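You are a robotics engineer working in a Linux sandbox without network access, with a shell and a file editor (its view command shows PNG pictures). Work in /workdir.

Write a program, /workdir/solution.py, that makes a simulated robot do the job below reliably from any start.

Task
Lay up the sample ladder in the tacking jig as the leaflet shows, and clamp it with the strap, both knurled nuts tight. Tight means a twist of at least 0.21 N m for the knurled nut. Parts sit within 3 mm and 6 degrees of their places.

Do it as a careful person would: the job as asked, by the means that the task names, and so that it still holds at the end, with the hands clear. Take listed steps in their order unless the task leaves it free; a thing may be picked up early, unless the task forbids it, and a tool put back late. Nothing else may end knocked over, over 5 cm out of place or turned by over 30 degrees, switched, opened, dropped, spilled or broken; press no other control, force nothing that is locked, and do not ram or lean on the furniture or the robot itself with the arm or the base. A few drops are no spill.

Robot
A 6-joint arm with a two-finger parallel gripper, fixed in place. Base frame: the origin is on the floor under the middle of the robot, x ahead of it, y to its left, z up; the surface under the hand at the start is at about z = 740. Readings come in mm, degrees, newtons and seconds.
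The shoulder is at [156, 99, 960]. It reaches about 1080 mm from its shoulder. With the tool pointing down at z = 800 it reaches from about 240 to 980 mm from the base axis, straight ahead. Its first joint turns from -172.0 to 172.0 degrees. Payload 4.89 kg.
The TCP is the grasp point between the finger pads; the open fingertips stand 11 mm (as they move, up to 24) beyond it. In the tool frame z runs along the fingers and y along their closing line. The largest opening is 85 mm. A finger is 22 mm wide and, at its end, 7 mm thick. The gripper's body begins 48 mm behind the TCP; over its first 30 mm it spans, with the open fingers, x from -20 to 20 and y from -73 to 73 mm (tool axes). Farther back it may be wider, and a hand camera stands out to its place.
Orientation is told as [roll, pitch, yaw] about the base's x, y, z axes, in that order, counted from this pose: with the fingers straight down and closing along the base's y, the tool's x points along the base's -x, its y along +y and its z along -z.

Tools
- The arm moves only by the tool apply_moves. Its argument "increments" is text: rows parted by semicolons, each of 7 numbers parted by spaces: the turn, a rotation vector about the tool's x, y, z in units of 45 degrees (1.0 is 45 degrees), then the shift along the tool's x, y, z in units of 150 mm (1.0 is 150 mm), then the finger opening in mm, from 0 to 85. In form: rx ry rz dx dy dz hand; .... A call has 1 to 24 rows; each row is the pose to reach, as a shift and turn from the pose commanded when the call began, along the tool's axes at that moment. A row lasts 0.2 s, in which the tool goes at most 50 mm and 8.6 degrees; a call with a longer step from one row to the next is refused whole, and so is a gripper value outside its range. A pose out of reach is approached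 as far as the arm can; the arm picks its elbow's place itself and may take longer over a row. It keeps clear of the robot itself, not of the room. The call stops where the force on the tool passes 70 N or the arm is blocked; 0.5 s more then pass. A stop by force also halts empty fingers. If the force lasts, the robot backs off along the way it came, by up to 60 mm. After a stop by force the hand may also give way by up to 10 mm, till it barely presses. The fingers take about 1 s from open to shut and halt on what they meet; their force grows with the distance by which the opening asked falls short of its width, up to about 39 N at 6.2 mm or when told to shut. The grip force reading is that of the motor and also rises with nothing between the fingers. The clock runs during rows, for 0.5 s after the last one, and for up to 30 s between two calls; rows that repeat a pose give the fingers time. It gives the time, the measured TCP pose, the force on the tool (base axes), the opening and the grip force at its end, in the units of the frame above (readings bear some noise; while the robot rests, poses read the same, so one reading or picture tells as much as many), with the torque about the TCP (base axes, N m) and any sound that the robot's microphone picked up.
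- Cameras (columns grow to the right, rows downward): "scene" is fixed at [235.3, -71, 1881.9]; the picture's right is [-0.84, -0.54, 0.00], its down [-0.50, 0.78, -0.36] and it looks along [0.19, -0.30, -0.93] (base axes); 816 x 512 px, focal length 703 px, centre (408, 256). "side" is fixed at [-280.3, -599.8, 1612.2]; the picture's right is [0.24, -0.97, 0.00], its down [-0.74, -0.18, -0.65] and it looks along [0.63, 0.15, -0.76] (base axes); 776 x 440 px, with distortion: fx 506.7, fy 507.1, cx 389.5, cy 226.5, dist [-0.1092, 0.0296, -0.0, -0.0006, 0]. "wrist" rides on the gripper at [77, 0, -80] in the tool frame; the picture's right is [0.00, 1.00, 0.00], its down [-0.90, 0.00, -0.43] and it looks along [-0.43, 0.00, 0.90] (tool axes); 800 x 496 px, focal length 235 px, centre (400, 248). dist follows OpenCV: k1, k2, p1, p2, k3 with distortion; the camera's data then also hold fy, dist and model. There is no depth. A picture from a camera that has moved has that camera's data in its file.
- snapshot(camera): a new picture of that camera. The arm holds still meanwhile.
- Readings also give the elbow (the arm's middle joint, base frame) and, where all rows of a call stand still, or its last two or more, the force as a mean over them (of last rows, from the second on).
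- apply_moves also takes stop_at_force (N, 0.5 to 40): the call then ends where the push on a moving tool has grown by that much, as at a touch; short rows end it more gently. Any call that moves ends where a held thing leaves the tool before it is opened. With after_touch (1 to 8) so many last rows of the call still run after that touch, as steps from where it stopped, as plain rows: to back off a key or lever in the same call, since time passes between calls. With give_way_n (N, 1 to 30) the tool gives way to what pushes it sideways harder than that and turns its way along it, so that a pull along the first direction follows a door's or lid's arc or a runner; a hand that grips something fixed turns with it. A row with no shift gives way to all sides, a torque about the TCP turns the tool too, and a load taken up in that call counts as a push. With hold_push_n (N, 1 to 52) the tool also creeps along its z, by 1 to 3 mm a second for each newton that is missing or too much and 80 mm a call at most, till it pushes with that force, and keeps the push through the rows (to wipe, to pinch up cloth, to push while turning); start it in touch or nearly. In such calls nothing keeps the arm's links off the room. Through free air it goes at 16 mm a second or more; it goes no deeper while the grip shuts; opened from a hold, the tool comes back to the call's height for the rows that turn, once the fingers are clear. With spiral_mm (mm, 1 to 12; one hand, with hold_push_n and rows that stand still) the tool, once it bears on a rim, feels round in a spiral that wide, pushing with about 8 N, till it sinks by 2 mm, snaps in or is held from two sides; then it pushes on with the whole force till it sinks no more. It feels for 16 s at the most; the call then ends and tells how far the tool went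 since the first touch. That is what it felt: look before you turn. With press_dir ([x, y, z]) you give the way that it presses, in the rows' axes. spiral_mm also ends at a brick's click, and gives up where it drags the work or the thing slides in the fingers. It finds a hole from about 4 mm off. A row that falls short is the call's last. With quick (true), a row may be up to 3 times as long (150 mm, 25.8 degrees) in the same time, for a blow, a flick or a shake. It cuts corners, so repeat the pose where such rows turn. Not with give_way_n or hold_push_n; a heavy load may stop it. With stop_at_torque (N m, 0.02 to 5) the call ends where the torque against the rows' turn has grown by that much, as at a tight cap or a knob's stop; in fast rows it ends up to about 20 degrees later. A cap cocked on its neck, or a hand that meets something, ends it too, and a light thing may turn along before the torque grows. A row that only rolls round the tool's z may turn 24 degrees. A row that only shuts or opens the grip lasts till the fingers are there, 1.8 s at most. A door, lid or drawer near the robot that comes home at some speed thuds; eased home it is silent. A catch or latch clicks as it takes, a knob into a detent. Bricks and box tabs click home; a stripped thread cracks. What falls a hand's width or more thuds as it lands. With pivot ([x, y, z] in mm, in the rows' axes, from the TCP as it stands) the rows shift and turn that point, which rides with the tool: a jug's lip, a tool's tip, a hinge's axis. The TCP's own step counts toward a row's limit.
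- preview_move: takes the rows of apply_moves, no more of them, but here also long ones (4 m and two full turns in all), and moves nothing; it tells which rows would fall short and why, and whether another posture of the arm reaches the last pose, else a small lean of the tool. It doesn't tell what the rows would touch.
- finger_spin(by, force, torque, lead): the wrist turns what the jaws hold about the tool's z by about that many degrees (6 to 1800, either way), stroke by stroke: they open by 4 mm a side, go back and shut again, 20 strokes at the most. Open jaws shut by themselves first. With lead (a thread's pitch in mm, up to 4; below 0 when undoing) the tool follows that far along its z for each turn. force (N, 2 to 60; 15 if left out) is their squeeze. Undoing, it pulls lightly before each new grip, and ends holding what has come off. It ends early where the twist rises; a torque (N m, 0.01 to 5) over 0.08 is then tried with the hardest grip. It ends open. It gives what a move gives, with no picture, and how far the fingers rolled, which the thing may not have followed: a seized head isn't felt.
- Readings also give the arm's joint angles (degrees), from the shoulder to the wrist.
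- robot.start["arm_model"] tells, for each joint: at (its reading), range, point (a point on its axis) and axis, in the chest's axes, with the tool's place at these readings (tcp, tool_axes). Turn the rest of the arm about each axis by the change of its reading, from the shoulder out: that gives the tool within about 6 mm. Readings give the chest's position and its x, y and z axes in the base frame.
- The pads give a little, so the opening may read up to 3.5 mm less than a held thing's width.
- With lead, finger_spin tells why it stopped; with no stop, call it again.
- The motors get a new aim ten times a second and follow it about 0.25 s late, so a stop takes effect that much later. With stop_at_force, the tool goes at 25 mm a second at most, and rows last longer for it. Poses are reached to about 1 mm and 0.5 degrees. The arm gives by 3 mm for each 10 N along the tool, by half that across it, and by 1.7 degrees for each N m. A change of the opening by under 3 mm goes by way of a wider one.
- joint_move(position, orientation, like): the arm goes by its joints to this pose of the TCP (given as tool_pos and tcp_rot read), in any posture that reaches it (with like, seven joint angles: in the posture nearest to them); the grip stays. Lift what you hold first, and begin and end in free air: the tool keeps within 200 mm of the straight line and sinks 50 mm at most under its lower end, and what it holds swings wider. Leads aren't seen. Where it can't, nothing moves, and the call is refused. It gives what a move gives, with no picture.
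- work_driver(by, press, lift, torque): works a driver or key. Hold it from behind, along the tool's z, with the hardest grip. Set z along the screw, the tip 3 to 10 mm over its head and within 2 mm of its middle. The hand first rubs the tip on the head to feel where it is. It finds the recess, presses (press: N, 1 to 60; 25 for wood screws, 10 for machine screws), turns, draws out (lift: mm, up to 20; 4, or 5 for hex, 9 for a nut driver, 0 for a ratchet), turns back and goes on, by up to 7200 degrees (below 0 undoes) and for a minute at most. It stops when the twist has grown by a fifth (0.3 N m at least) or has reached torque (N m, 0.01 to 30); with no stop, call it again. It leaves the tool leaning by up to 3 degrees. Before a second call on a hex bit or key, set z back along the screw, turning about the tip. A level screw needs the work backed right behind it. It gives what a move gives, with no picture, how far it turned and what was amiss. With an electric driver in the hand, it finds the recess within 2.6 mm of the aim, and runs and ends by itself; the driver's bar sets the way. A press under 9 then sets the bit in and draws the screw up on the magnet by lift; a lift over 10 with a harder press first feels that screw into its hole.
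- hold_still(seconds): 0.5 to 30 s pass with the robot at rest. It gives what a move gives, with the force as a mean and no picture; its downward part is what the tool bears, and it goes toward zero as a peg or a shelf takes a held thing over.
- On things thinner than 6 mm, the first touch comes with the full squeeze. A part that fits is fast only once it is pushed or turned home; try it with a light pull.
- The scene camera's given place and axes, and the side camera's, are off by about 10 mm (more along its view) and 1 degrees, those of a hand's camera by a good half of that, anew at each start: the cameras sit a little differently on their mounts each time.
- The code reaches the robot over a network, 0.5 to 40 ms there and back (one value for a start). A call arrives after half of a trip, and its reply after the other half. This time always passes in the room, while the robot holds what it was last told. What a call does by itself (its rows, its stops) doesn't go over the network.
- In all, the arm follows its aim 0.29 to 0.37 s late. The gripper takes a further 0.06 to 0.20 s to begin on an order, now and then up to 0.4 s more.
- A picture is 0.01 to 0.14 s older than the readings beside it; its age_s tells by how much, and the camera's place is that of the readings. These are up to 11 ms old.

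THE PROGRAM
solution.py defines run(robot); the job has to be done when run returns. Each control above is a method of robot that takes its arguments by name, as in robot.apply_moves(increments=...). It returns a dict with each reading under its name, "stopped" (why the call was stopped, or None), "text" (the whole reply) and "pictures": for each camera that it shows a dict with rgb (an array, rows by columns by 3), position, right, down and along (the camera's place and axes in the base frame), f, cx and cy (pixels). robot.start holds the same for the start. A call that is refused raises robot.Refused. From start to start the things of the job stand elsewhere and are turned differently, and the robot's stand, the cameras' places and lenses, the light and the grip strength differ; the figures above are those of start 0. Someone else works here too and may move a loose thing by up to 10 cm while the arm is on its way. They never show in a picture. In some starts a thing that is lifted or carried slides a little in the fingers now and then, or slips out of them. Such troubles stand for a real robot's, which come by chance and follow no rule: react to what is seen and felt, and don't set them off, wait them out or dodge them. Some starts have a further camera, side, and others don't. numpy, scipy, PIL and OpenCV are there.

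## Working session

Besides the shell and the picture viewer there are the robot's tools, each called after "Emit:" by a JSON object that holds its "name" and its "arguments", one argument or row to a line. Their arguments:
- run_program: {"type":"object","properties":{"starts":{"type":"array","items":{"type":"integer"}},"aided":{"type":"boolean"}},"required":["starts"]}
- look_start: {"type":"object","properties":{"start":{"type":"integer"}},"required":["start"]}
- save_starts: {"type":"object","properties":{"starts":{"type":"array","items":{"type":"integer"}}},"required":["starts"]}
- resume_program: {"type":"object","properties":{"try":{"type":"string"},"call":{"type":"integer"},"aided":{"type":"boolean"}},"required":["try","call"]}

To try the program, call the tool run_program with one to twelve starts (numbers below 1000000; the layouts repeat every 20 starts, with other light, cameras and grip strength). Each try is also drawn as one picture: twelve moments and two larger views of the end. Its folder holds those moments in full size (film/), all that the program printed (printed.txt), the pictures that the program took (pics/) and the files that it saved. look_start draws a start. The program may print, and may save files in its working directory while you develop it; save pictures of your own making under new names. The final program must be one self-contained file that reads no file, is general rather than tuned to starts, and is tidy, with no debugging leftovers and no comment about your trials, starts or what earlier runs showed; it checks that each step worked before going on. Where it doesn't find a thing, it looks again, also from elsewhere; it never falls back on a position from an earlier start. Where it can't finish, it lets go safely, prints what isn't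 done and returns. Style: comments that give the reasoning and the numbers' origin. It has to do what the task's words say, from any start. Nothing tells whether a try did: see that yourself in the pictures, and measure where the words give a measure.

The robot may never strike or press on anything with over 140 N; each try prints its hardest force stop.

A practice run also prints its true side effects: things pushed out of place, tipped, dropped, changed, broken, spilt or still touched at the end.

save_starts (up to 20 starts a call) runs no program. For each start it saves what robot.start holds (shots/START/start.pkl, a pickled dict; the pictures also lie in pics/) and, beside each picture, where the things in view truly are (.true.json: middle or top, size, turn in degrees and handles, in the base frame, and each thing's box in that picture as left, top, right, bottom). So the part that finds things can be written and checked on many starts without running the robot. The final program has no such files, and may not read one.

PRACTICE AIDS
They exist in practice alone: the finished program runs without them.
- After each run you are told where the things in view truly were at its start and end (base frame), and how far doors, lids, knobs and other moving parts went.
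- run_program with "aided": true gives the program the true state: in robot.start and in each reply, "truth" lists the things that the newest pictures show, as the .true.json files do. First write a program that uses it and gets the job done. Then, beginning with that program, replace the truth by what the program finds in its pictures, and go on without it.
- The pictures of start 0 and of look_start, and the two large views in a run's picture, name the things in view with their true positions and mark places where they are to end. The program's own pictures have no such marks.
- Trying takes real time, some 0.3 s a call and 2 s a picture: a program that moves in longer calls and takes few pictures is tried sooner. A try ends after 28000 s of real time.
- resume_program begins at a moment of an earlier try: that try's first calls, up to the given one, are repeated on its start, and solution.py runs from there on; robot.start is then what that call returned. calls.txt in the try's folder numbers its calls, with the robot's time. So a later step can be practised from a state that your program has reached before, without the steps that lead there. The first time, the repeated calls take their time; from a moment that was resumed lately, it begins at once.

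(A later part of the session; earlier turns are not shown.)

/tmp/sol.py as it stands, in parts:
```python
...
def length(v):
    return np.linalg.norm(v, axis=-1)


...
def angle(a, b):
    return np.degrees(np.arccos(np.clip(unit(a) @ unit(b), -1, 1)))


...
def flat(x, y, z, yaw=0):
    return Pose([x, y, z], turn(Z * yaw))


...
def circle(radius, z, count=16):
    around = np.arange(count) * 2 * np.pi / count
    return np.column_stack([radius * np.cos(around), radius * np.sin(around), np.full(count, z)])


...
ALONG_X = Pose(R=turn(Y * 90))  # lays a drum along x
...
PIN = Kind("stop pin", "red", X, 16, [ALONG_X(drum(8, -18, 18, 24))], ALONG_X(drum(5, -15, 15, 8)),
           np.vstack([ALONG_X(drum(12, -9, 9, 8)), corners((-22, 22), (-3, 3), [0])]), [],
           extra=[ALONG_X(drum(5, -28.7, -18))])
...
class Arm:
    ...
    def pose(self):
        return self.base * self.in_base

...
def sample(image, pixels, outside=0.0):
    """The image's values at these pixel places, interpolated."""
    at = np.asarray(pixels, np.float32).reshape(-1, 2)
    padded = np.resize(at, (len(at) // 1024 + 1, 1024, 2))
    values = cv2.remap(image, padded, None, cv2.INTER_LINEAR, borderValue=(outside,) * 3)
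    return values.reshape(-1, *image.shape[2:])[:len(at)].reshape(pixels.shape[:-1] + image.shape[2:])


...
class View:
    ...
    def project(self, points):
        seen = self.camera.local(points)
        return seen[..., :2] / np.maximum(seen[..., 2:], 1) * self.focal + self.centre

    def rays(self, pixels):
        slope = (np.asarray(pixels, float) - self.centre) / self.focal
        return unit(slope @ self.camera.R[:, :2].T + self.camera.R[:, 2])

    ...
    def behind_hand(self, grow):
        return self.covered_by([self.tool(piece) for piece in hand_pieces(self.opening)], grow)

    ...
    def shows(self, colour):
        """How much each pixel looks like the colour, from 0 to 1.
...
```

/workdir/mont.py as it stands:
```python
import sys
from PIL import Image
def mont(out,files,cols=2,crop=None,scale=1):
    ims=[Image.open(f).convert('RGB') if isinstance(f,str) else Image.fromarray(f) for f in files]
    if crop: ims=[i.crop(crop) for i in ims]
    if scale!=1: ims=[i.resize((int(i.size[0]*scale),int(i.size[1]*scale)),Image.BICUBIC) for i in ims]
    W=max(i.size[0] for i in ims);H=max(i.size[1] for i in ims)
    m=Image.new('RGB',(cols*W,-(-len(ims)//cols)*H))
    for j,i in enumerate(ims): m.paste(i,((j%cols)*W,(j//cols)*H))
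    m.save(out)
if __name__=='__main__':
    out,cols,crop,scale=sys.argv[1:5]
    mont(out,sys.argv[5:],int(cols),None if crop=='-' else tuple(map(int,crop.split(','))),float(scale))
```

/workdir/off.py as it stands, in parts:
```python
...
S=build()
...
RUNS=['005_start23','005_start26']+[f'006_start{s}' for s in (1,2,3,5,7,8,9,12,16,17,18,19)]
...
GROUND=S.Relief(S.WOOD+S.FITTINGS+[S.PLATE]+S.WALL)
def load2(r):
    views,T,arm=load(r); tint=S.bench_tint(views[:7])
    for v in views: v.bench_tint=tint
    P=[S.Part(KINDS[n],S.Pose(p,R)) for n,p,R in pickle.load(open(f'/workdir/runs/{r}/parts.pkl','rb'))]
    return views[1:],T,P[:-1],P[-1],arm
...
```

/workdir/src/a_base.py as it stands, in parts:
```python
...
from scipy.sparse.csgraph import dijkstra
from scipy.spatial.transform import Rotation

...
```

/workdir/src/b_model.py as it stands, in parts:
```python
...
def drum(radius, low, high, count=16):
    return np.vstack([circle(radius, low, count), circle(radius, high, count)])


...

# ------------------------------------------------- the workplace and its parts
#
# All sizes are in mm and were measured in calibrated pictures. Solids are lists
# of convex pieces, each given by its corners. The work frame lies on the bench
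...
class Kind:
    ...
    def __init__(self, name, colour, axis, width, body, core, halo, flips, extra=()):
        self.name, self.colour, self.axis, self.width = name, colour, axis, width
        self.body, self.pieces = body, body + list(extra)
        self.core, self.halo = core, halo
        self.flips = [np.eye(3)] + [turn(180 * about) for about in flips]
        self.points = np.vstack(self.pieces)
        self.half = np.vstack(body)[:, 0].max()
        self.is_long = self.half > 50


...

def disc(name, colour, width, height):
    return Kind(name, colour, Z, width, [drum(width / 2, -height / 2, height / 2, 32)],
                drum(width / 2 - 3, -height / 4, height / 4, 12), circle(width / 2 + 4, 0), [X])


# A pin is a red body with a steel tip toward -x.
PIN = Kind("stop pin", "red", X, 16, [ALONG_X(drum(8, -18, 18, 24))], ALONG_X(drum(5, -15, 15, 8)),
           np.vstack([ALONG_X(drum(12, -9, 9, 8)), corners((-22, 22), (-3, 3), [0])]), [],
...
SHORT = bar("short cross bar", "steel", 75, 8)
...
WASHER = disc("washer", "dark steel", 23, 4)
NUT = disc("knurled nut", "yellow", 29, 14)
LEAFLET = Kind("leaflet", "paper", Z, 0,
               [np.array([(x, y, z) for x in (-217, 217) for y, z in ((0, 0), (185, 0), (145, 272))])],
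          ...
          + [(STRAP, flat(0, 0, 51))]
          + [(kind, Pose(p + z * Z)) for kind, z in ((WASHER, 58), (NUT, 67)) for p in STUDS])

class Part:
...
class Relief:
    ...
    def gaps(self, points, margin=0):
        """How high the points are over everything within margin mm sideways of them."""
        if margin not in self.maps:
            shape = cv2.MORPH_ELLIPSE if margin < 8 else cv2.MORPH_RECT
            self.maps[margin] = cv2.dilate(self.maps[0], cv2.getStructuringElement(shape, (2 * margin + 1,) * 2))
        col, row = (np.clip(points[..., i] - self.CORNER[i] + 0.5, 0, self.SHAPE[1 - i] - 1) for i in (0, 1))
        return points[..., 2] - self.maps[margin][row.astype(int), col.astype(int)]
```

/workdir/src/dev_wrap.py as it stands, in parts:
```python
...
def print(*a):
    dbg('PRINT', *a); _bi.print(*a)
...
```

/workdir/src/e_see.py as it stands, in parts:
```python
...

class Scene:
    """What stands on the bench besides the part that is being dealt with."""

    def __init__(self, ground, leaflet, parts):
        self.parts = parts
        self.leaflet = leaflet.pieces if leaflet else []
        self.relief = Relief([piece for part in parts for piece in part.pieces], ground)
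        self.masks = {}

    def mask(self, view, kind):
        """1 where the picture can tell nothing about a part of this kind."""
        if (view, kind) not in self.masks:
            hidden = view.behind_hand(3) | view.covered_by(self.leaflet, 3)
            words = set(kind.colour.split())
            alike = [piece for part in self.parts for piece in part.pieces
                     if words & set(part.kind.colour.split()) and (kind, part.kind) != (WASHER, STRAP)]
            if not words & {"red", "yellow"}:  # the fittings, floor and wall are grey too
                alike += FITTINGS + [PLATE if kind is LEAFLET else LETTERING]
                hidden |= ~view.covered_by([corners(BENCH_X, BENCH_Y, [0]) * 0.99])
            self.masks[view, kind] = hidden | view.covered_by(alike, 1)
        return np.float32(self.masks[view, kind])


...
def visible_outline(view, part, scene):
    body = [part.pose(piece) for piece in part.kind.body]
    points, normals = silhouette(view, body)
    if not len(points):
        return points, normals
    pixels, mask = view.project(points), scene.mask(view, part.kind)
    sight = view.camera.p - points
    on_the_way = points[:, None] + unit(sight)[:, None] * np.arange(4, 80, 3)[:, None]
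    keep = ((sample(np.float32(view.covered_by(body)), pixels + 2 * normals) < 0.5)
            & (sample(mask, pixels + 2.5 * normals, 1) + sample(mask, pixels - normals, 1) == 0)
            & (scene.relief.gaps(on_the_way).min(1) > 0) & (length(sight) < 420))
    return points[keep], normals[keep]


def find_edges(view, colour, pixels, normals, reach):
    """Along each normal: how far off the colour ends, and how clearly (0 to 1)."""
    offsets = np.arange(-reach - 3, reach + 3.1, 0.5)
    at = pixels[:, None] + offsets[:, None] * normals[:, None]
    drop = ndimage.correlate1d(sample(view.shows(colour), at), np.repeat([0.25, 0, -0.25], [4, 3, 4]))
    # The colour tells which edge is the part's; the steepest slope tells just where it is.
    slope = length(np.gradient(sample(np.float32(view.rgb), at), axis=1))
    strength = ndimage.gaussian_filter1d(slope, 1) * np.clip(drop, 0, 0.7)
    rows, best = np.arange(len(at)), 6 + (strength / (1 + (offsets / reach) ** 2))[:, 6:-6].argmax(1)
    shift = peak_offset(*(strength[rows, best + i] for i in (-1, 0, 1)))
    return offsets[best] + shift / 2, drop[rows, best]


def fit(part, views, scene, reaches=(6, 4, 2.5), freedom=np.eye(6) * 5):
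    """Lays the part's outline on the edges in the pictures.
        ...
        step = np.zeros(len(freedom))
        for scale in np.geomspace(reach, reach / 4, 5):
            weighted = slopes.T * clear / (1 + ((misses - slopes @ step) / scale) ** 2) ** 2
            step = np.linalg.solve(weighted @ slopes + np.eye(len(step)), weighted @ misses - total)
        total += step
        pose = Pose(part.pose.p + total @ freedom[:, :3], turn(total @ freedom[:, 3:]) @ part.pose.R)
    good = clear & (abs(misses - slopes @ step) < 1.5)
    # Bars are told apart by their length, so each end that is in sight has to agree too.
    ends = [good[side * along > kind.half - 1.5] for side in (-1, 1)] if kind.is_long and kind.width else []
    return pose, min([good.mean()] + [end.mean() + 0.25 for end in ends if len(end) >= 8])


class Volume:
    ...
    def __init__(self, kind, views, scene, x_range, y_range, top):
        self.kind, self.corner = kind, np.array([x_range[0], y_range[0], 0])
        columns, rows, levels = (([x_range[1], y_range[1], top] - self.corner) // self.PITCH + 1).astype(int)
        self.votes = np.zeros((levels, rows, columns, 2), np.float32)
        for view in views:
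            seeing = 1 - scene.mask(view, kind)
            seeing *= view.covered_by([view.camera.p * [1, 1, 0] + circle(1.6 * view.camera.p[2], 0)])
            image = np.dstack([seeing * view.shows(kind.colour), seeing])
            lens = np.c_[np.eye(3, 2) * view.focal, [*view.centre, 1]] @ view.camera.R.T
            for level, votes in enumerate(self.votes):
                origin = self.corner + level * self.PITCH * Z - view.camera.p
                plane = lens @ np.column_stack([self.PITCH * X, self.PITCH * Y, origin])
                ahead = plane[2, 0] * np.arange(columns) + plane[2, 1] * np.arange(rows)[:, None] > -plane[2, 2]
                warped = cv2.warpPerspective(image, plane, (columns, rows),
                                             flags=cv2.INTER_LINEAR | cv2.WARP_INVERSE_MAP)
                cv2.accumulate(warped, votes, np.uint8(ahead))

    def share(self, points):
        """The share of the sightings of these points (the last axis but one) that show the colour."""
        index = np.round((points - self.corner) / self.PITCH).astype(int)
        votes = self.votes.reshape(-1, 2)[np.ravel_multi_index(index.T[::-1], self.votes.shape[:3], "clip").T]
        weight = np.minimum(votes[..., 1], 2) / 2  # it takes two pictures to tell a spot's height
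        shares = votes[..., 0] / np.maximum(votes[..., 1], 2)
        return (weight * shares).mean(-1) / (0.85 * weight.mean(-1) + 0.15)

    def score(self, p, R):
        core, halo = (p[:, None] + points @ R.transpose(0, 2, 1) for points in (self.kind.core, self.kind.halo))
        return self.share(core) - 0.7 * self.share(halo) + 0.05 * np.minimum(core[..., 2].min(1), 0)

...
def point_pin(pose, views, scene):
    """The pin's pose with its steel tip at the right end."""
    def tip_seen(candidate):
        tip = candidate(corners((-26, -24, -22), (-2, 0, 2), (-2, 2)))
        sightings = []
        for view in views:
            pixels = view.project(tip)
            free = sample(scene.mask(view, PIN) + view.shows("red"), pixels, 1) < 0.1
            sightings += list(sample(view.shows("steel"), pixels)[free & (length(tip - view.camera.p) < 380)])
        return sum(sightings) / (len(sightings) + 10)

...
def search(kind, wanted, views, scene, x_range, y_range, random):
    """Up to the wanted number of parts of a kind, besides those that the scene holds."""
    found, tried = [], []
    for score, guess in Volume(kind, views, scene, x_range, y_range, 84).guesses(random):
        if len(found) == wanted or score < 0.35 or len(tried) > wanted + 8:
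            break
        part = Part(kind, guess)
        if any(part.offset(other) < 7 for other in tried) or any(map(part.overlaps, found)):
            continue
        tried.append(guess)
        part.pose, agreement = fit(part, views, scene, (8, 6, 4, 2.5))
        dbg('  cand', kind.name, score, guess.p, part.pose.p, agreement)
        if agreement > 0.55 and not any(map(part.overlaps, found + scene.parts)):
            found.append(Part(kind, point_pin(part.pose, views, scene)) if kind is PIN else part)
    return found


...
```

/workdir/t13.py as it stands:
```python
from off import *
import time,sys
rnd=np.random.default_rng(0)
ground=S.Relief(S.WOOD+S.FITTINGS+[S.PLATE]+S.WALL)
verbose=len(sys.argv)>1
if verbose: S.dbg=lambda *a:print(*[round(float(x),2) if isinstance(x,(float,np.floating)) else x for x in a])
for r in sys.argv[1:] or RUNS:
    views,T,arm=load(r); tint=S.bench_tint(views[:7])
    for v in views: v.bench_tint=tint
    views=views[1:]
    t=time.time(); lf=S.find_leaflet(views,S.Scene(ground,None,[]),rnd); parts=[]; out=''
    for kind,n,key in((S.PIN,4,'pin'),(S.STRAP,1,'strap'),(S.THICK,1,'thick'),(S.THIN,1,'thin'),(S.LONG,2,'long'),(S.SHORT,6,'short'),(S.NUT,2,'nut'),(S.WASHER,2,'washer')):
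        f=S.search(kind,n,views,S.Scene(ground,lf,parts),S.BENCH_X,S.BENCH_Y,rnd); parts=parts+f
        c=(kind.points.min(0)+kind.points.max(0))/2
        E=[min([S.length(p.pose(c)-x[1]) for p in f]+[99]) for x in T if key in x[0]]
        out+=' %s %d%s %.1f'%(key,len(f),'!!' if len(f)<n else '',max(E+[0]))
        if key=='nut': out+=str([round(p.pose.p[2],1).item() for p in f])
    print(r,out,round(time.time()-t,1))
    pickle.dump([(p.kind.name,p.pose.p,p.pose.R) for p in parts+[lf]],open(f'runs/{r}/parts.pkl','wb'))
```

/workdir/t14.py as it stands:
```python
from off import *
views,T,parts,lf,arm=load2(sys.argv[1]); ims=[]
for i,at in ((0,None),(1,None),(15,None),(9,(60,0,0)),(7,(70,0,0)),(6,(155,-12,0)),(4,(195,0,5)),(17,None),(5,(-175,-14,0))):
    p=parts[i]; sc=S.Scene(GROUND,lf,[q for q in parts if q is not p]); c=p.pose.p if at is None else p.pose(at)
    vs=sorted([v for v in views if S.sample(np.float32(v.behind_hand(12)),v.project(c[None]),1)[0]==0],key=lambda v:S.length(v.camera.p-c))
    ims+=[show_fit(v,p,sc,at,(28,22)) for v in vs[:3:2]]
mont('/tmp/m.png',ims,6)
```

View /tmp/m.png

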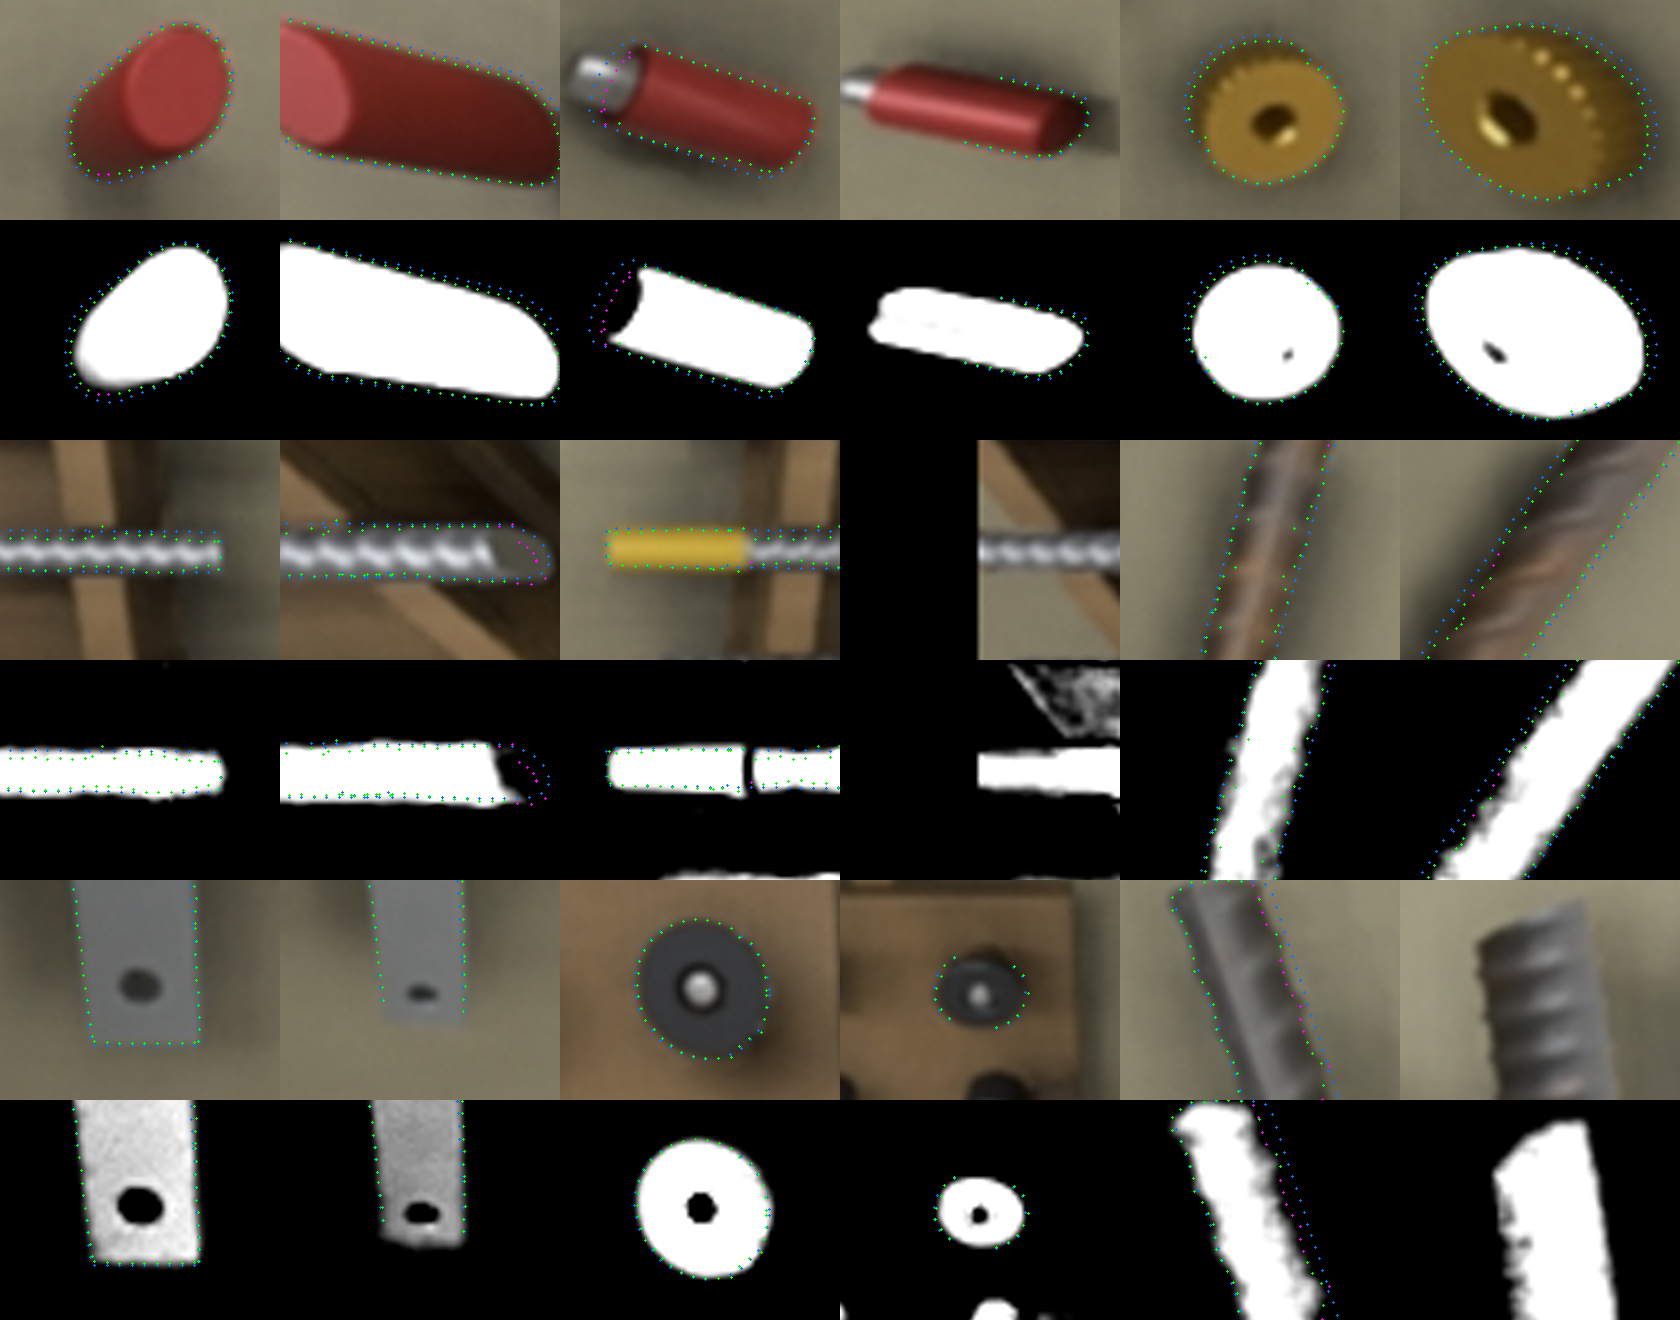

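```bash
cd /workdir && python3 t13.py; cat > t15.py <<'E'
from off import *
L=[]
for r in RUNS:
    views,T,parts,lf,arm=load2(r)
    for p in parts:
        if p.kind is S.NUT:
            for v in views:
                d=v.camera.p-p.pose.p; px=v.project(p.pose.p+S.circle(18,0,6))
                if S.sample(np.float32(v.behind_hand(6)),px,1).max()==0 and np.ptp(px,axis=0).max()>36:
                    L.append((S.angle(d,S.Z),cv2.resize(cv2.getRectSubPix(v.rgb,(56,48),tuple(map(float,px.mean(0)))),None,fx=5,fy=5,interpolation=cv2.INTER_CUBIC)))
L.sort(key=lambda x:-x[0]); print([round(x[0]) for x in L[:6]]); mont('/tmp/m.png',[x[1] for x in L[:6]],6)
E
python3 t15.py
```

```text
005_start23  pin 4 0.8 strap 1 0.6 thick 1 0.4 thin 1 0.6 long 2 0.9 short 6 1.4 nut 2 0.0[9.3, 8.9] washer 2 0.4 11.1
005_start26  pin 4 1.6 strap 1 0.9 thick 1 0.9 thin 1 0.8 long 2 1.9 short 6 1.7 nut 2 0.0[10.1, 9.6] washer 2 0.1 11.7
006_start1  pin 4 1.2 strap 1 0.1 thick 1 0.7 thin 1 1.7 long 2 0.9 short 5!! 34.4 nut 2 0.0[10.6, 10.0] washer 2 0.5 11.8
006_start2  pin 4 1.5 strap 1 0.3 thick 1 0.8 thin 0!! 99.0 long 2 0.7 short 5!! 30.5 nut 2 0.0[8.6, 8.6] washer 2 0.6 13.8
006_start3  pin 4 0.9 strap 1 0.7 thick 1 0.9 thin 1 2.8 long 2 0.8 short 6 1.2 nut 2 0.0[8.9, 8.4] washer 2 0.6 11.6
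006_start5  pin 4 10.3 strap 1 1.0 thick 1 0.8 thin 1 0.6 long 2 0.8 short 6 1.1 nut 2 0.0[7.5, 9.6] washer 2 0.4 11.8
006_start7  pin 4 0.6 strap 1 0.9 thick 1 1.4 thin 1 0.9 long 2 0.4 short 6 3.4 nut 2 0.0[8.0, 9.2] washer 2 0.5 12.8
006_start8  pin 4 1.8 strap 1 0.5 thick 1 0.9 thin 1 0.4 long 2 0.7 short 6 2.7 nut 2 0.0[10.8, 8.3] washer 2 0.5 12.3
006_start9  pin 4 1.3 strap 1 0.4 thick 1 1.0 thin 1 0.8 long 2 0.7 short 6 2.5 nut 2 0.0[6.4, 9.3] washer 2 0.3 11.9
006_start12  pin 4 1.3 strap 1 0.7 thick 1 0.9 thin 1 0.9 long 1!! 93.1 short 5!! 31.5 nut 2 0.0[7.5, 8.2] washer 2 0.6 12.6
006_start16  pin 4 0.9 strap 1 0.3 thick 1 0.7 thin 1 0.4 long 2 0.8 short 5!! 31.6 nut 2 0.0[7.3, 8.8] washer 2 0.5 12.0
006_start17  pin 4 1.1 strap 1 0.6 thick 1 1.2 thin 1 1.0 long 2 0.7 short 5!! 31.1 nut 2 0.0[8.1, 8.3] washer 2 0.2 11.8
006_start18  pin 4 99.0 strap 1 0.7 thick 1 1.2 thin 0!! 99.0 long 2 0.5 short 6 31.0 nut 2 0.0[9.0, 8.8] washer 2 0.7 13.4
006_start19  pin 4 1.6 strap 1 1.0 thick 1 0.9 thin 1 1.1 long 2 0.8 short 6 1.2 nut 2 0.0[6.2, 10.3] washer 2 0.5 11.0
[65, 64, 60, 59, 59, 59]
```

View /tmp/m.png

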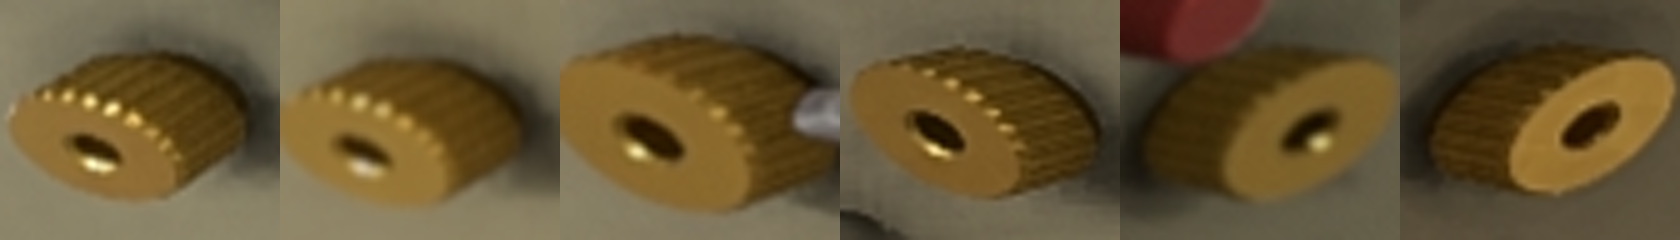

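```bash
cd /workdir && python3 - <<'E'
s=open('src/e_see.py').read()
s=s.replace('''& (length(sight) < 420))
''','''& (length(sight) < 420))
    if part.kind.is_long and part.kind.is_round:  # a bar's underside mirrors the bench
        keep &= (view.rays(pixels + normals) - view.rays(pixels))[:, 2] * view.focal > -TUNE['under']
''')
s=s.replace("strength = ndimage.gaussian_filter1d(slope, 1) * np.clip(drop, 0, 0.7)","strength = (ndimage.gaussian_filter1d(slope, 1) + TUNE['add']) ** TUNE['pw'] * np.clip(drop, 0, TUNE['clip'])")
s=s.replace("if kind.is_long and kind.width else []","if kind.is_long else []")
s=s.replace("class Scene:","TUNE = dict(under=0.2, add=0, pw=1, clip=0.7)\nclass Scene:")
open('src/e_see.py','w').write(s)
s=open('src/b_model.py').read()
s=s.replace("self.is_long = self.half > 50","self.is_long = self.half > 50 and axis is X\n        self.is_round = name != \"strap\"")
open('src/b_model.py','w').write(s)
E
cat > t16.py <<'E'
from off import *
D=[]
for r in RUNS[1:12:2]:
    views,T,parts,lf,arm=load2(r)
    for k,key in((S.PIN,'pin'),(S.THICK,'thick'),(S.THIN,'thin'),(S.LONG,'long'),(S.SHORT,'short'),(S.NUT,'nut')):
        for p in [p for p in parts if p.kind is k][:2]:
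            sc=S.Scene(GROUND,lf,[q for q in parts if q is not p]); c=(k.points.min(0)+k.points.max(0))/2
            if k is S.PIN and p.pose.R[2,0]<-.5: p.pose=p.pose*S.flat(0,0,0,180)
            t=min([x[1] for x in T if key in x[0]]+[p.pose.p*[1,1,0]+[0,0,7]]*(key=='nut'),key=lambda x:S.length(x-p.pose(c)))
            D.append((key,p,[v for v in views if len(S.visible_outline(v,p,sc)[0])],sc,c,t))
def ev(keys=None):
    A={}
    for key,p,vs,sc,c,t in D:
        if keys and key not in keys: continue
        P,q=S.fit(p,vs,sc,(4,2.5,2.5)); e=P(c)-t; A.setdefault(key,[]).append([q,S.length(e[:2]),e[2]])
    return ' | '.join('%s q%.2f/%.2f xy%.2f z%.1f±%.1f'%(k,np.mean(a,0)[0],np.min(a,0)[0],np.mean(a,0)[1],np.mean(a,0)[2],np.std(a,0)[2]) for k,a in A.items())
for ch in ({},dict(pw=.5,clip=1),dict(pw=.25,clip=1),dict(pw=.5,clip=1,add=5),dict(pw=.5,clip=1,add=5,under=.35),dict(pw=.5,clip=1,add=5,under=1)):
    S.TUNE.update(dict(under=0.2, add=0, pw=1, clip=0.7)); S.TUNE.update(ch); print(list(ch.values()),ev())
S.TUNE.update(pw=.5,clip=1,add=0,under=.2)
for w in (27,28,29):
    for h in (11,13,15):
        S.NUT.body=[S.drum(w/2,-h/2,h/2,32)]; print(w,h,ev(['nut']))
E
python3 t16.py
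```

```text
[] pin q0.94/0.79 xy0.89 z0.5±1.8 | thick q0.89/0.85 xy0.57 z-1.0±0.2 | thin q0.77/0.71 xy0.40 z-0.9±0.4 | long q0.83/0.75 xy0.73 z-0.8±1.0 | short q0.82/0.61 xy1.09 z-1.4±0.9 | nut q0.85/0.74 xy0.16 z1.7±0.9
[0.5, 1] pin q0.89/0.64 xy1.03 z0.4±1.9 | thick q0.87/0.80 xy0.59 z-1.1±0.2 | thin q0.77/0.68 xy0.49 z-1.1±0.4 | long q0.86/0.77 xy0.57 z-0.0±0.6 | short q0.84/0.39 xy0.78 z-0.5±0.5 | nut q0.82/0.70 xy0.33 z1.2±1.1
[0.25, 1] pin q0.88/0.64 xy1.18 z0.3±1.9 | thick q0.84/0.55 xy0.57 z-1.2±0.2 | thin q0.76/0.70 xy0.50 z-1.2±0.4 | long q0.85/0.77 xy0.59 z0.2±0.6 | short q0.85/0.46 xy0.63 z-0.2±0.5 | nut q0.82/0.69 xy0.44 z1.1±1.2
[0.5, 1, 5] pin q0.88/0.64 xy1.06 z0.4±1.9 | thick q0.86/0.65 xy0.57 z-1.2±0.2 | thin q0.76/0.70 xy0.49 z-1.1±0.4 | long q0.84/0.71 xy0.61 z0.1±0.6 | short q0.87/0.65 xy0.69 z-0.3±0.5 | nut q0.82/0.69 xy0.40 z1.1±1.1
[0.5, 1, 5, 0.35] pin q0.88/0.64 xy1.06 z0.4±1.9 | thick q0.72/0.63 xy0.54 z-1.1±0.2 | thin q0.63/0.58 xy0.54 z-1.0±0.4 | long q0.85/0.71 xy0.60 z0.1±0.6 | short q0.82/0.57 xy0.73 z-0.2±0.4 | nut q0.82/0.69 xy0.40 z1.1±1.1
[0.5, 1, 5, 1] pin q0.88/0.64 xy1.06 z0.4±1.9 | thick q0.67/0.62 xy0.64 z-0.9±0.3 | thin q0.58/0.54 xy0.49 z-0.8±0.4 | long q0.87/0.79 xy0.54 z0.2±0.5 | short q0.77/0.58 xy0.65 z-0.1±0.4 | nut q0.82/0.69 xy0.40 z1.1±1.1
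27 11 nut q0.92/0.76 xy0.69 z2.9±0.3
27 13 nut q0.95/0.88 xy0.56 z2.7±0.3
27 15 nut q0.89/0.82 xy0.44 z2.6±0.8
28 11 nut q0.98/0.89 xy0.54 z2.8±0.3
28 13 nut q0.95/0.89 xy0.40 z2.6±0.5
28 15 nut q0.85/0.74 xy0.38 z2.1±1.3
29 11 nut q0.96/0.91 xy0.40 z2.7±0.5
29 13 nut q0.87/0.77 xy0.29 z2.0±1.0
29 15 nut q0.79/0.62 xy0.50 z0.7±1.3
```

```bash
cd /workdir && python3 - <<'E'
s=open('src/e_see.py').read()
s=s.replace("strength = (ndimage.gaussian_filter1d(slope, 1) + TUNE['add']) ** TUNE['pw'] * np.clip(drop, 0, TUNE['clip'])","slope = ndimage.gaussian_filter1d(slope, 1); strength = slope / (slope + TUNE['add']) * np.clip(drop, 0, TUNE['clip'])")
open('src/e_see.py','w').write(s)
s=open('t16.py').read()
s=s[:s.index('for ch in')].replace('[0,0,7]','[0,0,10]').replace("p.pose.R[2,0]<-.5","p.pose.R[2,0]<-.7")+'''
S.NUT.body=[S.drum(14,-5.7,5.7,32)]
for ch in (dict(add=3,clip=.7),dict(add=3,clip=1),dict(add=8,clip=.8),dict(add=8,clip=1),dict(add=20,clip=1)):
    S.TUNE.update(ch); print(list(ch.values()),ev())
S.TUNE.update(add=8,clip=.8)
for w in (15,15.5,16):
    for h in (33,34.5,36):
        S.PIN.body=[S.ALONG_X(S.drum(w/2,-h/2,h/2,32))]; print(w,h,ev(['pin']))
'''
open('t16.py','w').write(s)
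E
python3 t16.py
```

```text
[3, 0.7] pin q0.95/0.83 xy0.92 z0.4±1.7 | thick q0.89/0.80 xy0.62 z-1.1±0.1 | thin q0.80/0.73 xy0.40 z-0.9±0.4 | long q0.86/0.77 xy0.62 z-0.4±0.8 | short q0.86/0.68 xy0.88 z-0.9±0.7 | nut q0.99/0.91 xy0.55 z-0.1±0.3
[3, 1] pin q0.86/0.61 xy1.25 z0.3±1.9 | thick q0.85/0.65 xy0.58 z-1.2±0.1 | thin q0.75/0.70 xy0.53 z-1.2±0.4 | long q0.84/0.77 xy0.54 z0.3±0.6 | short q0.84/0.39 xy0.61 z-0.1±0.5 | nut q0.98/0.89 xy0.51 z-0.2±0.3
[8, 0.8] pin q0.94/0.77 xy0.95 z0.4±1.8 | thick q0.88/0.80 xy0.61 z-1.1±0.2 | thin q0.78/0.72 xy0.44 z-1.0±0.4 | long q0.85/0.77 xy0.64 z-0.3±0.8 | short q0.84/0.52 xy0.87 z-0.8±0.6 | nut q0.98/0.90 xy0.55 z-0.1±0.3
[8, 1] pin q0.88/0.64 xy1.09 z0.4±1.9 | thick q0.87/0.80 xy0.60 z-1.1±0.2 | thin q0.78/0.70 xy0.50 z-1.1±0.3 | long q0.85/0.78 xy0.55 z0.2±0.6 | short q0.87/0.45 xy0.67 z-0.3±0.5 | nut q0.98/0.89 xy0.52 z-0.2±0.3
[20, 1] pin q0.89/0.65 xy0.99 z0.4±1.8 | thick q0.89/0.85 xy0.60 z-1.1±0.2 | thin q0.76/0.68 xy0.45 z-1.0±0.4 | long q0.86/0.78 xy0.59 z-0.0±0.7 | short q0.83/0.32 xy0.79 z-0.5±0.5 | nut q0.98/0.91 xy0.53 z-0.2±0.3
15 33 pin q0.97/0.82 xy0.88 z1.2±1.8
15 34.5 pin q0.98/0.83 xy0.77 z1.0±1.7
15 36 pin q0.97/0.83 xy0.78 z0.8±1.7
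15.5 33 pin q0.97/0.80 xy0.86 z1.1±1.8
15.5 34.5 pin q0.98/0.83 xy0.78 z0.9±1.7
15.5 36 pin q0.97/0.83 xy0.78 z0.7±1.6
16 33 pin q0.97/0.79 xy0.86 z1.0±1.8
16 34.5 pin q0.96/0.80 xy0.84 z0.9±1.8
16 36 pin q0.93/0.76 xy0.96 z0.4±1.8
```

```bash
cd /workdir && python3 - <<'E'
s=open('src/e_see.py').read()
s=s.replace("""    slope = length(np.gradient(sample(np.float32(view.rgb), at), axis=1))
    slope = ndimage.gaussian_filter1d(slope, 1); strength = slope / (slope + TUNE['add']) * np.clip(drop, 0, TUNE['clip'])""",
"""    # It is capped so that the flank of a highlight doesn't win.
    slope = ndimage.gaussian_filter1d(length(np.gradient(sample(np.float32(view.rgb), at), axis=1)), 1)
    strength = slope / (slope + 6) * np.clip(drop, 0, 0.85)""")
s=s.replace("-TUNE['under']","-0.2").replace("TUNE = dict(under=0.2, add=0, pw=1, clip=0.7)\n","")
s=s.replace("ends = [good[side","ends = [clear[side")
s=s.replace("""            free = sample(scene.mask(view, PIN) + view.shows("red"), pixels, 1) < 0.1""","""            free = sample(scene.mask(view, SHORT) + cv2.dilate(view.shows("red"), np.ones((7, 7))), pixels, 1) < 0.3""")
open('src/e_see.py','w').write(s)
s=open('src/b_model.py').read()
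s=s.replace("[ALONG_X(drum(8, -18, 18, 24))]","[ALONG_X(drum(7.8, -17.8, 17.8, 24))]")
s=s.replace('''def disc(name, colour, width, height):''','''def disc(name, colour, width, height, flips, extra=()):''').replace("circle(width / 2 + 4, 0), [X])","circle(width / 2 + 4, 0), flips, extra)")
s=s.replace('23, 4)\nNUT = disc("knurled nut", "yellow", 29, 14)','23, 4, [X])\nNUT = disc("knurled nut", "yellow", 28, 11.5, [], extra=[drum(9, -10, -5)])  # it stands on a collar').replace("(NUT, 67)","(NUT, 70)")
open('src/b_model.py','w').write(s)
E
python3 t13.py | cut -c1-170; python3 t13.py 006_start18 006_start3| grep -E "pin|tip|thin"
```

```text
005_start23  pin 4 0.8 strap 1 0.6 thick 1 1.3 thin 1 0.9 long 2 0.7 short 6 1.1 nut 2 0.0[10.6, 9.6] washer 2 0.4 10.4
005_start26  pin 4 1.5 strap 1 1.0 thick 1 1.5 thin 1 1.3 long 2 1.4 short 6 2.2 nut 2 0.0[10.1, 10.2] washer 2 0.4 10.8
006_start1  pin 4 0.7 strap 1 0.2 thick 1 0.7 thin 1 1.2 long 2 1.0 short 6 34.4 nut 2 0.0[9.6, 10.0] washer 2 0.6 10.8
006_start2  pin 4 1.0 strap 1 0.5 thick 1 1.2 thin 1 1.7 long 2 0.8 short 6 1.1 nut 2 0.0[9.9, 9.9] washer 2 0.5 10.9
006_start3  pin 4 0.9 strap 1 0.7 thick 1 1.2 thin 1 3.9 long 2 0.8 short 6 1.5 nut 2 0.0[10.0, 9.4] washer 2 0.5 11.5
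006_start5  pin 4 47.5 strap 1 1.0 thick 1 1.2 thin 1 0.7 long 2 0.7 short 6 0.9 nut 2 0.0[9.5, 10.3] washer 2 0.4 11.9
006_start7  pin 4 0.6 strap 1 0.9 thick 1 1.3 thin 1 1.1 long 2 0.5 short 6 1.9 nut 2 0.0[9.9, 9.7] washer 2 0.5 10.6
006_start8  pin 4 0.9 strap 1 0.5 thick 1 1.3 thin 1 0.9 long 2 1.9 short 6 1.2 nut 2 0.0[10.4, 9.8] washer 2 0.6 11.3
006_start9  pin 4 1.0 strap 1 0.4 thick 1 1.4 thin 1 1.6 long 2 0.6 short 6 2.7 nut 2 0.0[9.1, 9.7] washer 2 0.2 12.3
006_start12  pin 4 0.9 strap 1 0.8 thick 1 1.2 thin 1 1.6 long 2 0.6 short 6 3.9 nut 2 0.0[9.4, 9.6] washer 2 0.6 10.8
006_start16  pin 4 0.8 strap 1 0.4 thick 1 1.1 thin 1 0.3 long 2 0.8 short 6 0.8 nut 2 0.0[9.8, 9.9] washer 2 0.6 11.4
006_start17  pin 4 0.8 strap 1 0.7 thick 1 1.6 thin 1 1.3 long 2 0.8 short 6 2.8 nut 2 0.0[9.9, 9.8] washer 2 0.7 11.6
006_start18  pin 4 99.0 strap 1 0.8 thick 1 1.3 thin 1 1.7 long 2 93.5 short 6 2.1 nut 2 0.0[9.9, 9.5] washer 2 0.7 11.6
006_start19  pin 4 1.0 strap 1 0.9 thick 1 1.2 thin 1 1.7 long 2 0.7 short 6 0.9 nut 2 0.0[9.8, 10.3] washer 2 0.6 11.5
  cand stop pin 0.8 [395.  345.1  26.8] [394.7 347.7  29.1] 1.0
tip [(0.0, -0.99), (0.0, 0.99)]
  cand stop pin 0.79 [506.   58.8  33.2] [506.7  59.5  28.3] 0.96
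tip [(0.01, -1.0), (0.0, 1.0)]
  cand stop pin 0.77 [401.9 314.6  65. ] [402.  315.9  63.9] 0.46
  cand stop pin 0.77 [401.8 317.   60. ] [401.6 315.1  60.6] 0.33
  cand stop pin 0.75 [403.1 308.8  70.8] [403.1 309.3  71.4] 0.31
  cand stop pin 0.75 [404.4 303.1  76. ] [404.4 304.5  75. ] 0.3
  cand stop pin 0.74 [154.3 140.4  30.8] [154.8 140.6  28.4] 0.93
tip [(0.0, 1.0), (0.0, -1.0)]
  cand stop pin 0.74 [400.  320.9  49.9] [400.4 322.   52.8] 0.7
tip [(0.0, -0.88), (0.0, 0.88)]
  cand thin curved bar 0.86 [-136.7  119.2   19.7] [-137.4  118.8   17.3] 0.84
006_start18  pin 4 99.0 strap 1 0.8 thick 1 1.3 thin 1 1.5 long 2 93.5 short 6 1.6 nut 2 0.0[9.9, 9.4] washer 2 0.7 11.7
  cand stop pin 0.77 [496.5  75.7  34. ] [495.7  76.   28.8] 1.0
tip [(0.0, 1.0), (0.0, -1.0)]
  cand stop pin 0.76 [237.2 -34.3  16.5] [238.  -34.1  15.3] 0.98
tip [(0.57, 0.41), (0.0, -0.41)]
  cand stop pin 0.76 [492.1 135.7  30.4] [491.5 136.7  29. ] 1.0
tip [(0.0, -1.0), (0.0, 1.0)]
  cand stop pin 0.75 [139.3 182.   30.5] [140.3 181.6  28.5] 1.0
tip [(0.0, 1.0), (0.0, -1.0)]
  cand thin curved bar 0.99 [-8.3 -0.1 19. ] [-9.8  1.9 13.2] 0.78
006_start3  pin 4 0.9 strap 1 0.7 thick 1 1.2 thin 1 4.3 long 2 0.8 short 6 1.4 nut 2 0.0[9.9, 9.8] washer 2 0.6 11.1
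```

```bash
cd /workdir && python3 - <<'E'
s=open('src/e_see.py').read()
s=s.replace('''        self.parts = parts
        self.leaflet = leaflet.pieces if leaflet else []
''','''        self.ground, self.leaflet, self.parts = ground, leaflet, parts
''')
s=s.replace('''    def mask(self, view, kind):''','''    def including(self, part):
        return Scene(self.ground, self.leaflet, self.parts + [part])

    def drop(self, part):
        """How far the part is from resting on something."""
        return self.relief.gaps(part.pose(part.kind.skin), 2).min()

    def mask(self, view, kind):''')
s=s.replace('''        self.kind, self.corner = kind, np.array([x_range[0], y_range[0], 0])''','''        self.kind, self.relief, self.corner = kind, scene.relief, np.array([x_range[0], y_range[0], 0])''')
s=s.replace('''        return self.share(core) - 0.7 * self.share(halo) + 0.05 * np.minimum(core[..., 2].min(1), 0)''','''        # Parts neither sink into the bench nor float; a pin's core is 14 mm over its tip.
        astray = np.maximum(-core[..., 2].min(1), self.relief.gaps(core, 4).min(1) - 16)
        return self.share(core) - 0.7 * self.share(halo) - 0.03 * np.maximum(astray, 0)''')
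s=s.replace('''        if agreement > 0.55 and not any(map(part.overlaps, found + scene.parts)):
            found.append(Part(kind, point_pin(part.pose, views, scene)) if kind is PIN else part)
''','''        if agreement > 0.55 and not any(map(part.overlaps, scene.parts)):
            if kind is PIN:
                part.pose = point_pin(part.pose, views, scene)
            if scene.drop(part) < 6:
                found.append(part)
                scene = scene.including(part)
''')
open('src/e_see.py','w').write(s)
s=open('src/b_model.py').read()
s=s.replace('''

# ------------------------------------------------- the workplace''','''

def skin(pieces, pitch):
    """Points about pitch mm apart all over the pieces' edges and faces."""
    found = []
    for piece in pieces:
        for triangle in piece[ConvexHull(piece, qhull_options="QJ").simplices]:
            n = int(length(triangle - np.roll(triangle, 1, 0)).max() / pitch) + 1
            shares = np.array([(i, j, n - i - j) for i in range(n + 1) for j in range(n + 1 - i)]) / n
            found.append(shares @ triangle)
    points = np.vstack(pieces + found)
    return points[np.unique(np.round(points / pitch), axis=0, return_index=True)[1]]


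# ------------------------------------------------- the workplace''')
s=s.replace("self.points = np.vstack(self.pieces)","self.skin = skin(self.pieces, 4)")
open('src/b_model.py','w').write(s)
s=open('src/a_base.py').read()
s=s.replace("from scipy.spatial.transform","from scipy.spatial import ConvexHull\nfrom scipy.spatial.transform")
open('src/a_base.py','w').write(s)
s=open('t13.py').read()
s=s.replace("S.Scene(ground,None,[])","S.Scene(ground,[],[])").replace("S.Scene(ground,lf,parts)","S.Scene(ground,lf.pieces,parts)").replace("kind.points","kind.skin")
open('t13.py','w').write(s)
E
python3 t13.py | cut -c1-170
```

```text
005_start23  pin 4 0.9 strap 1 0.6 thick 1 1.3 thin 1 0.9 long 2 0.8 short 6 1.2 nut 2 0.0[10.6, 9.6] washer 2 0.4 13.4
005_start26  pin 4 1.7 strap 1 1.0 thick 1 1.5 thin 1 1.3 long 2 1.3 short 6 2.2 nut 2 0.0[9.8, 10.2] washer 2 0.1 13.0
006_start1  pin 4 0.7 strap 1 0.2 thick 1 0.7 thin 1 1.2 long 2 1.1 short 5!! 34.3 nut 2 0.0[9.6, 10.1] washer 2 0.5 13.7
006_start2  pin 4 0.9 strap 1 0.5 thick 1 1.2 thin 1 1.7 long 2 0.9 short 6 1.3 nut 2 0.0[9.9, 9.9] washer 2 0.5 13.2
006_start3  pin 4 0.9 strap 1 0.7 thick 1 1.2 thin 1 4.6 long 2 1.0 short 6 1.4 nut 2 0.0[9.9, 9.2] washer 2 0.5 12.9
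006_start5  pin 4 0.9 strap 1 0.9 thick 1 1.2 thin 1 0.7 long 2 0.9 short 6 1.1 nut 2 0.0[9.9, 10.1] washer 2 0.4 12.0
006_start7  pin 4 0.6 strap 1 0.9 thick 1 1.4 thin 1 1.1 long 2 0.5 short 6 1.4 nut 2 0.0[10.2, 10.4] washer 2 0.6 11.8
006_start8  pin 4 0.9 strap 1 0.5 thick 1 1.3 thin 1 0.9 long 2 1.6 short 6 2.0 nut 2 0.0[10.0, 9.8] washer 2 0.6 11.4
006_start9  pin 4 0.8 strap 1 0.4 thick 1 1.4 thin 1 1.6 long 2 0.8 short 6 1.3 nut 2 0.0[8.8, 9.6] washer 2 0.4 11.5
006_start12  pin 4 0.9 strap 1 0.8 thick 1 1.2 thin 1 1.6 long 2 0.7 short 6 2.2 nut 2 0.0[9.3, 9.8] washer 2 0.7 11.8
006_start16  pin 4 0.9 strap 1 0.4 thick 1 1.1 thin 1 0.4 long 2 0.8 short 6 1.1 nut 2 0.0[9.3, 9.9] washer 2 0.5 11.9
006_start17  pin 4 0.8 strap 1 0.7 thick 1 1.6 thin 1 1.3 long 2 1.0 short 6 2.3 nut 2 0.0[10.1, 9.9] washer 2 0.2 11.8
006_start18  pin 4 1.3 strap 1 0.8 thick 1 1.4 thin 1 1.6 long 2 1.1 short 6 2.2 nut 2 0.0[10.0, 9.5] washer 2 0.7 11.4
006_start19  pin 4 1.0 strap 1 0.9 thick 1 1.2 thin 1 1.9 long 2 0.9 short 6 1.2 nut 2 0.0[9.8, 10.3] washer 2 0.5 11.4
```

```bash
cd /workdir && python3 t13.py 006_start1| grep -E "cand short" | cut -c22-; sed -i 's/S.Scene(GROUND,lf,/S.Scene(GROUND,lf.pieces,/' t14.py; python3 - <<'E'
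from off import *
views,T,parts,lf,arm=load2('006_start1'); ims=[]
for v in views[14:17]: ims.append(v.rgb)
for v in views[14:17]: ims.append(np.uint8(255*v.shows('steel')))
mont('/tmp/m.png',ims,3,(0,0,800,400),.7)
E
```

```text
r 0.99 [352.  -34.2  24.4] [350.6 -33.   23.5] 0.98
r 0.99 [346.2 -64.6  25.8] [346.9 -64.2  24.1] 0.83
r 0.94 [347.6  60.5  24.6] [347.1  60.1  23.6] 0.93
r 0.93 [ 342.8 -124.2   29.5] [ 341.9 -125.2   25.2] 0.85
r 0.93 [352.1  28.3  25.8] [353.   29.   23.7] 0.86
r 0.91 [351.4 -36.2  32.8] [351.4 -35.7  32.9] 0.03
r 0.91 [380.6 -74.3  56.9] [381.4 -76.1  56.6] 0.03
r 0.89 [372.  -73.7  55.9] [372.4 -75.   56. ] 0.13
r 0.89 [373.7 -74.3  57.6] [371.9 -75.1  55.9] 0.06
r 0.88 [363.  -75.8  60.9] [359.4 -79.6  61.1] 0.16
r 0.88 [381.5 -72.3  51.4] [379.8 -73.1  49.5] 0.11
r 0.88 [ 367.8 -126.2   69.6] [ 368.3 -125.1   67.5] 0.25
r 0.87 [388.3 -72.4  49.1] [386.4 -72.4  47.2] 0.34
r 0.87 [ 344.6 -125.8   41.6] [ 335.8 -127.2   59.7] 0.21
r 0.86 [ 376.2 -125.4   51.5] [ 377.  -125.1   52.6] 0.25
```

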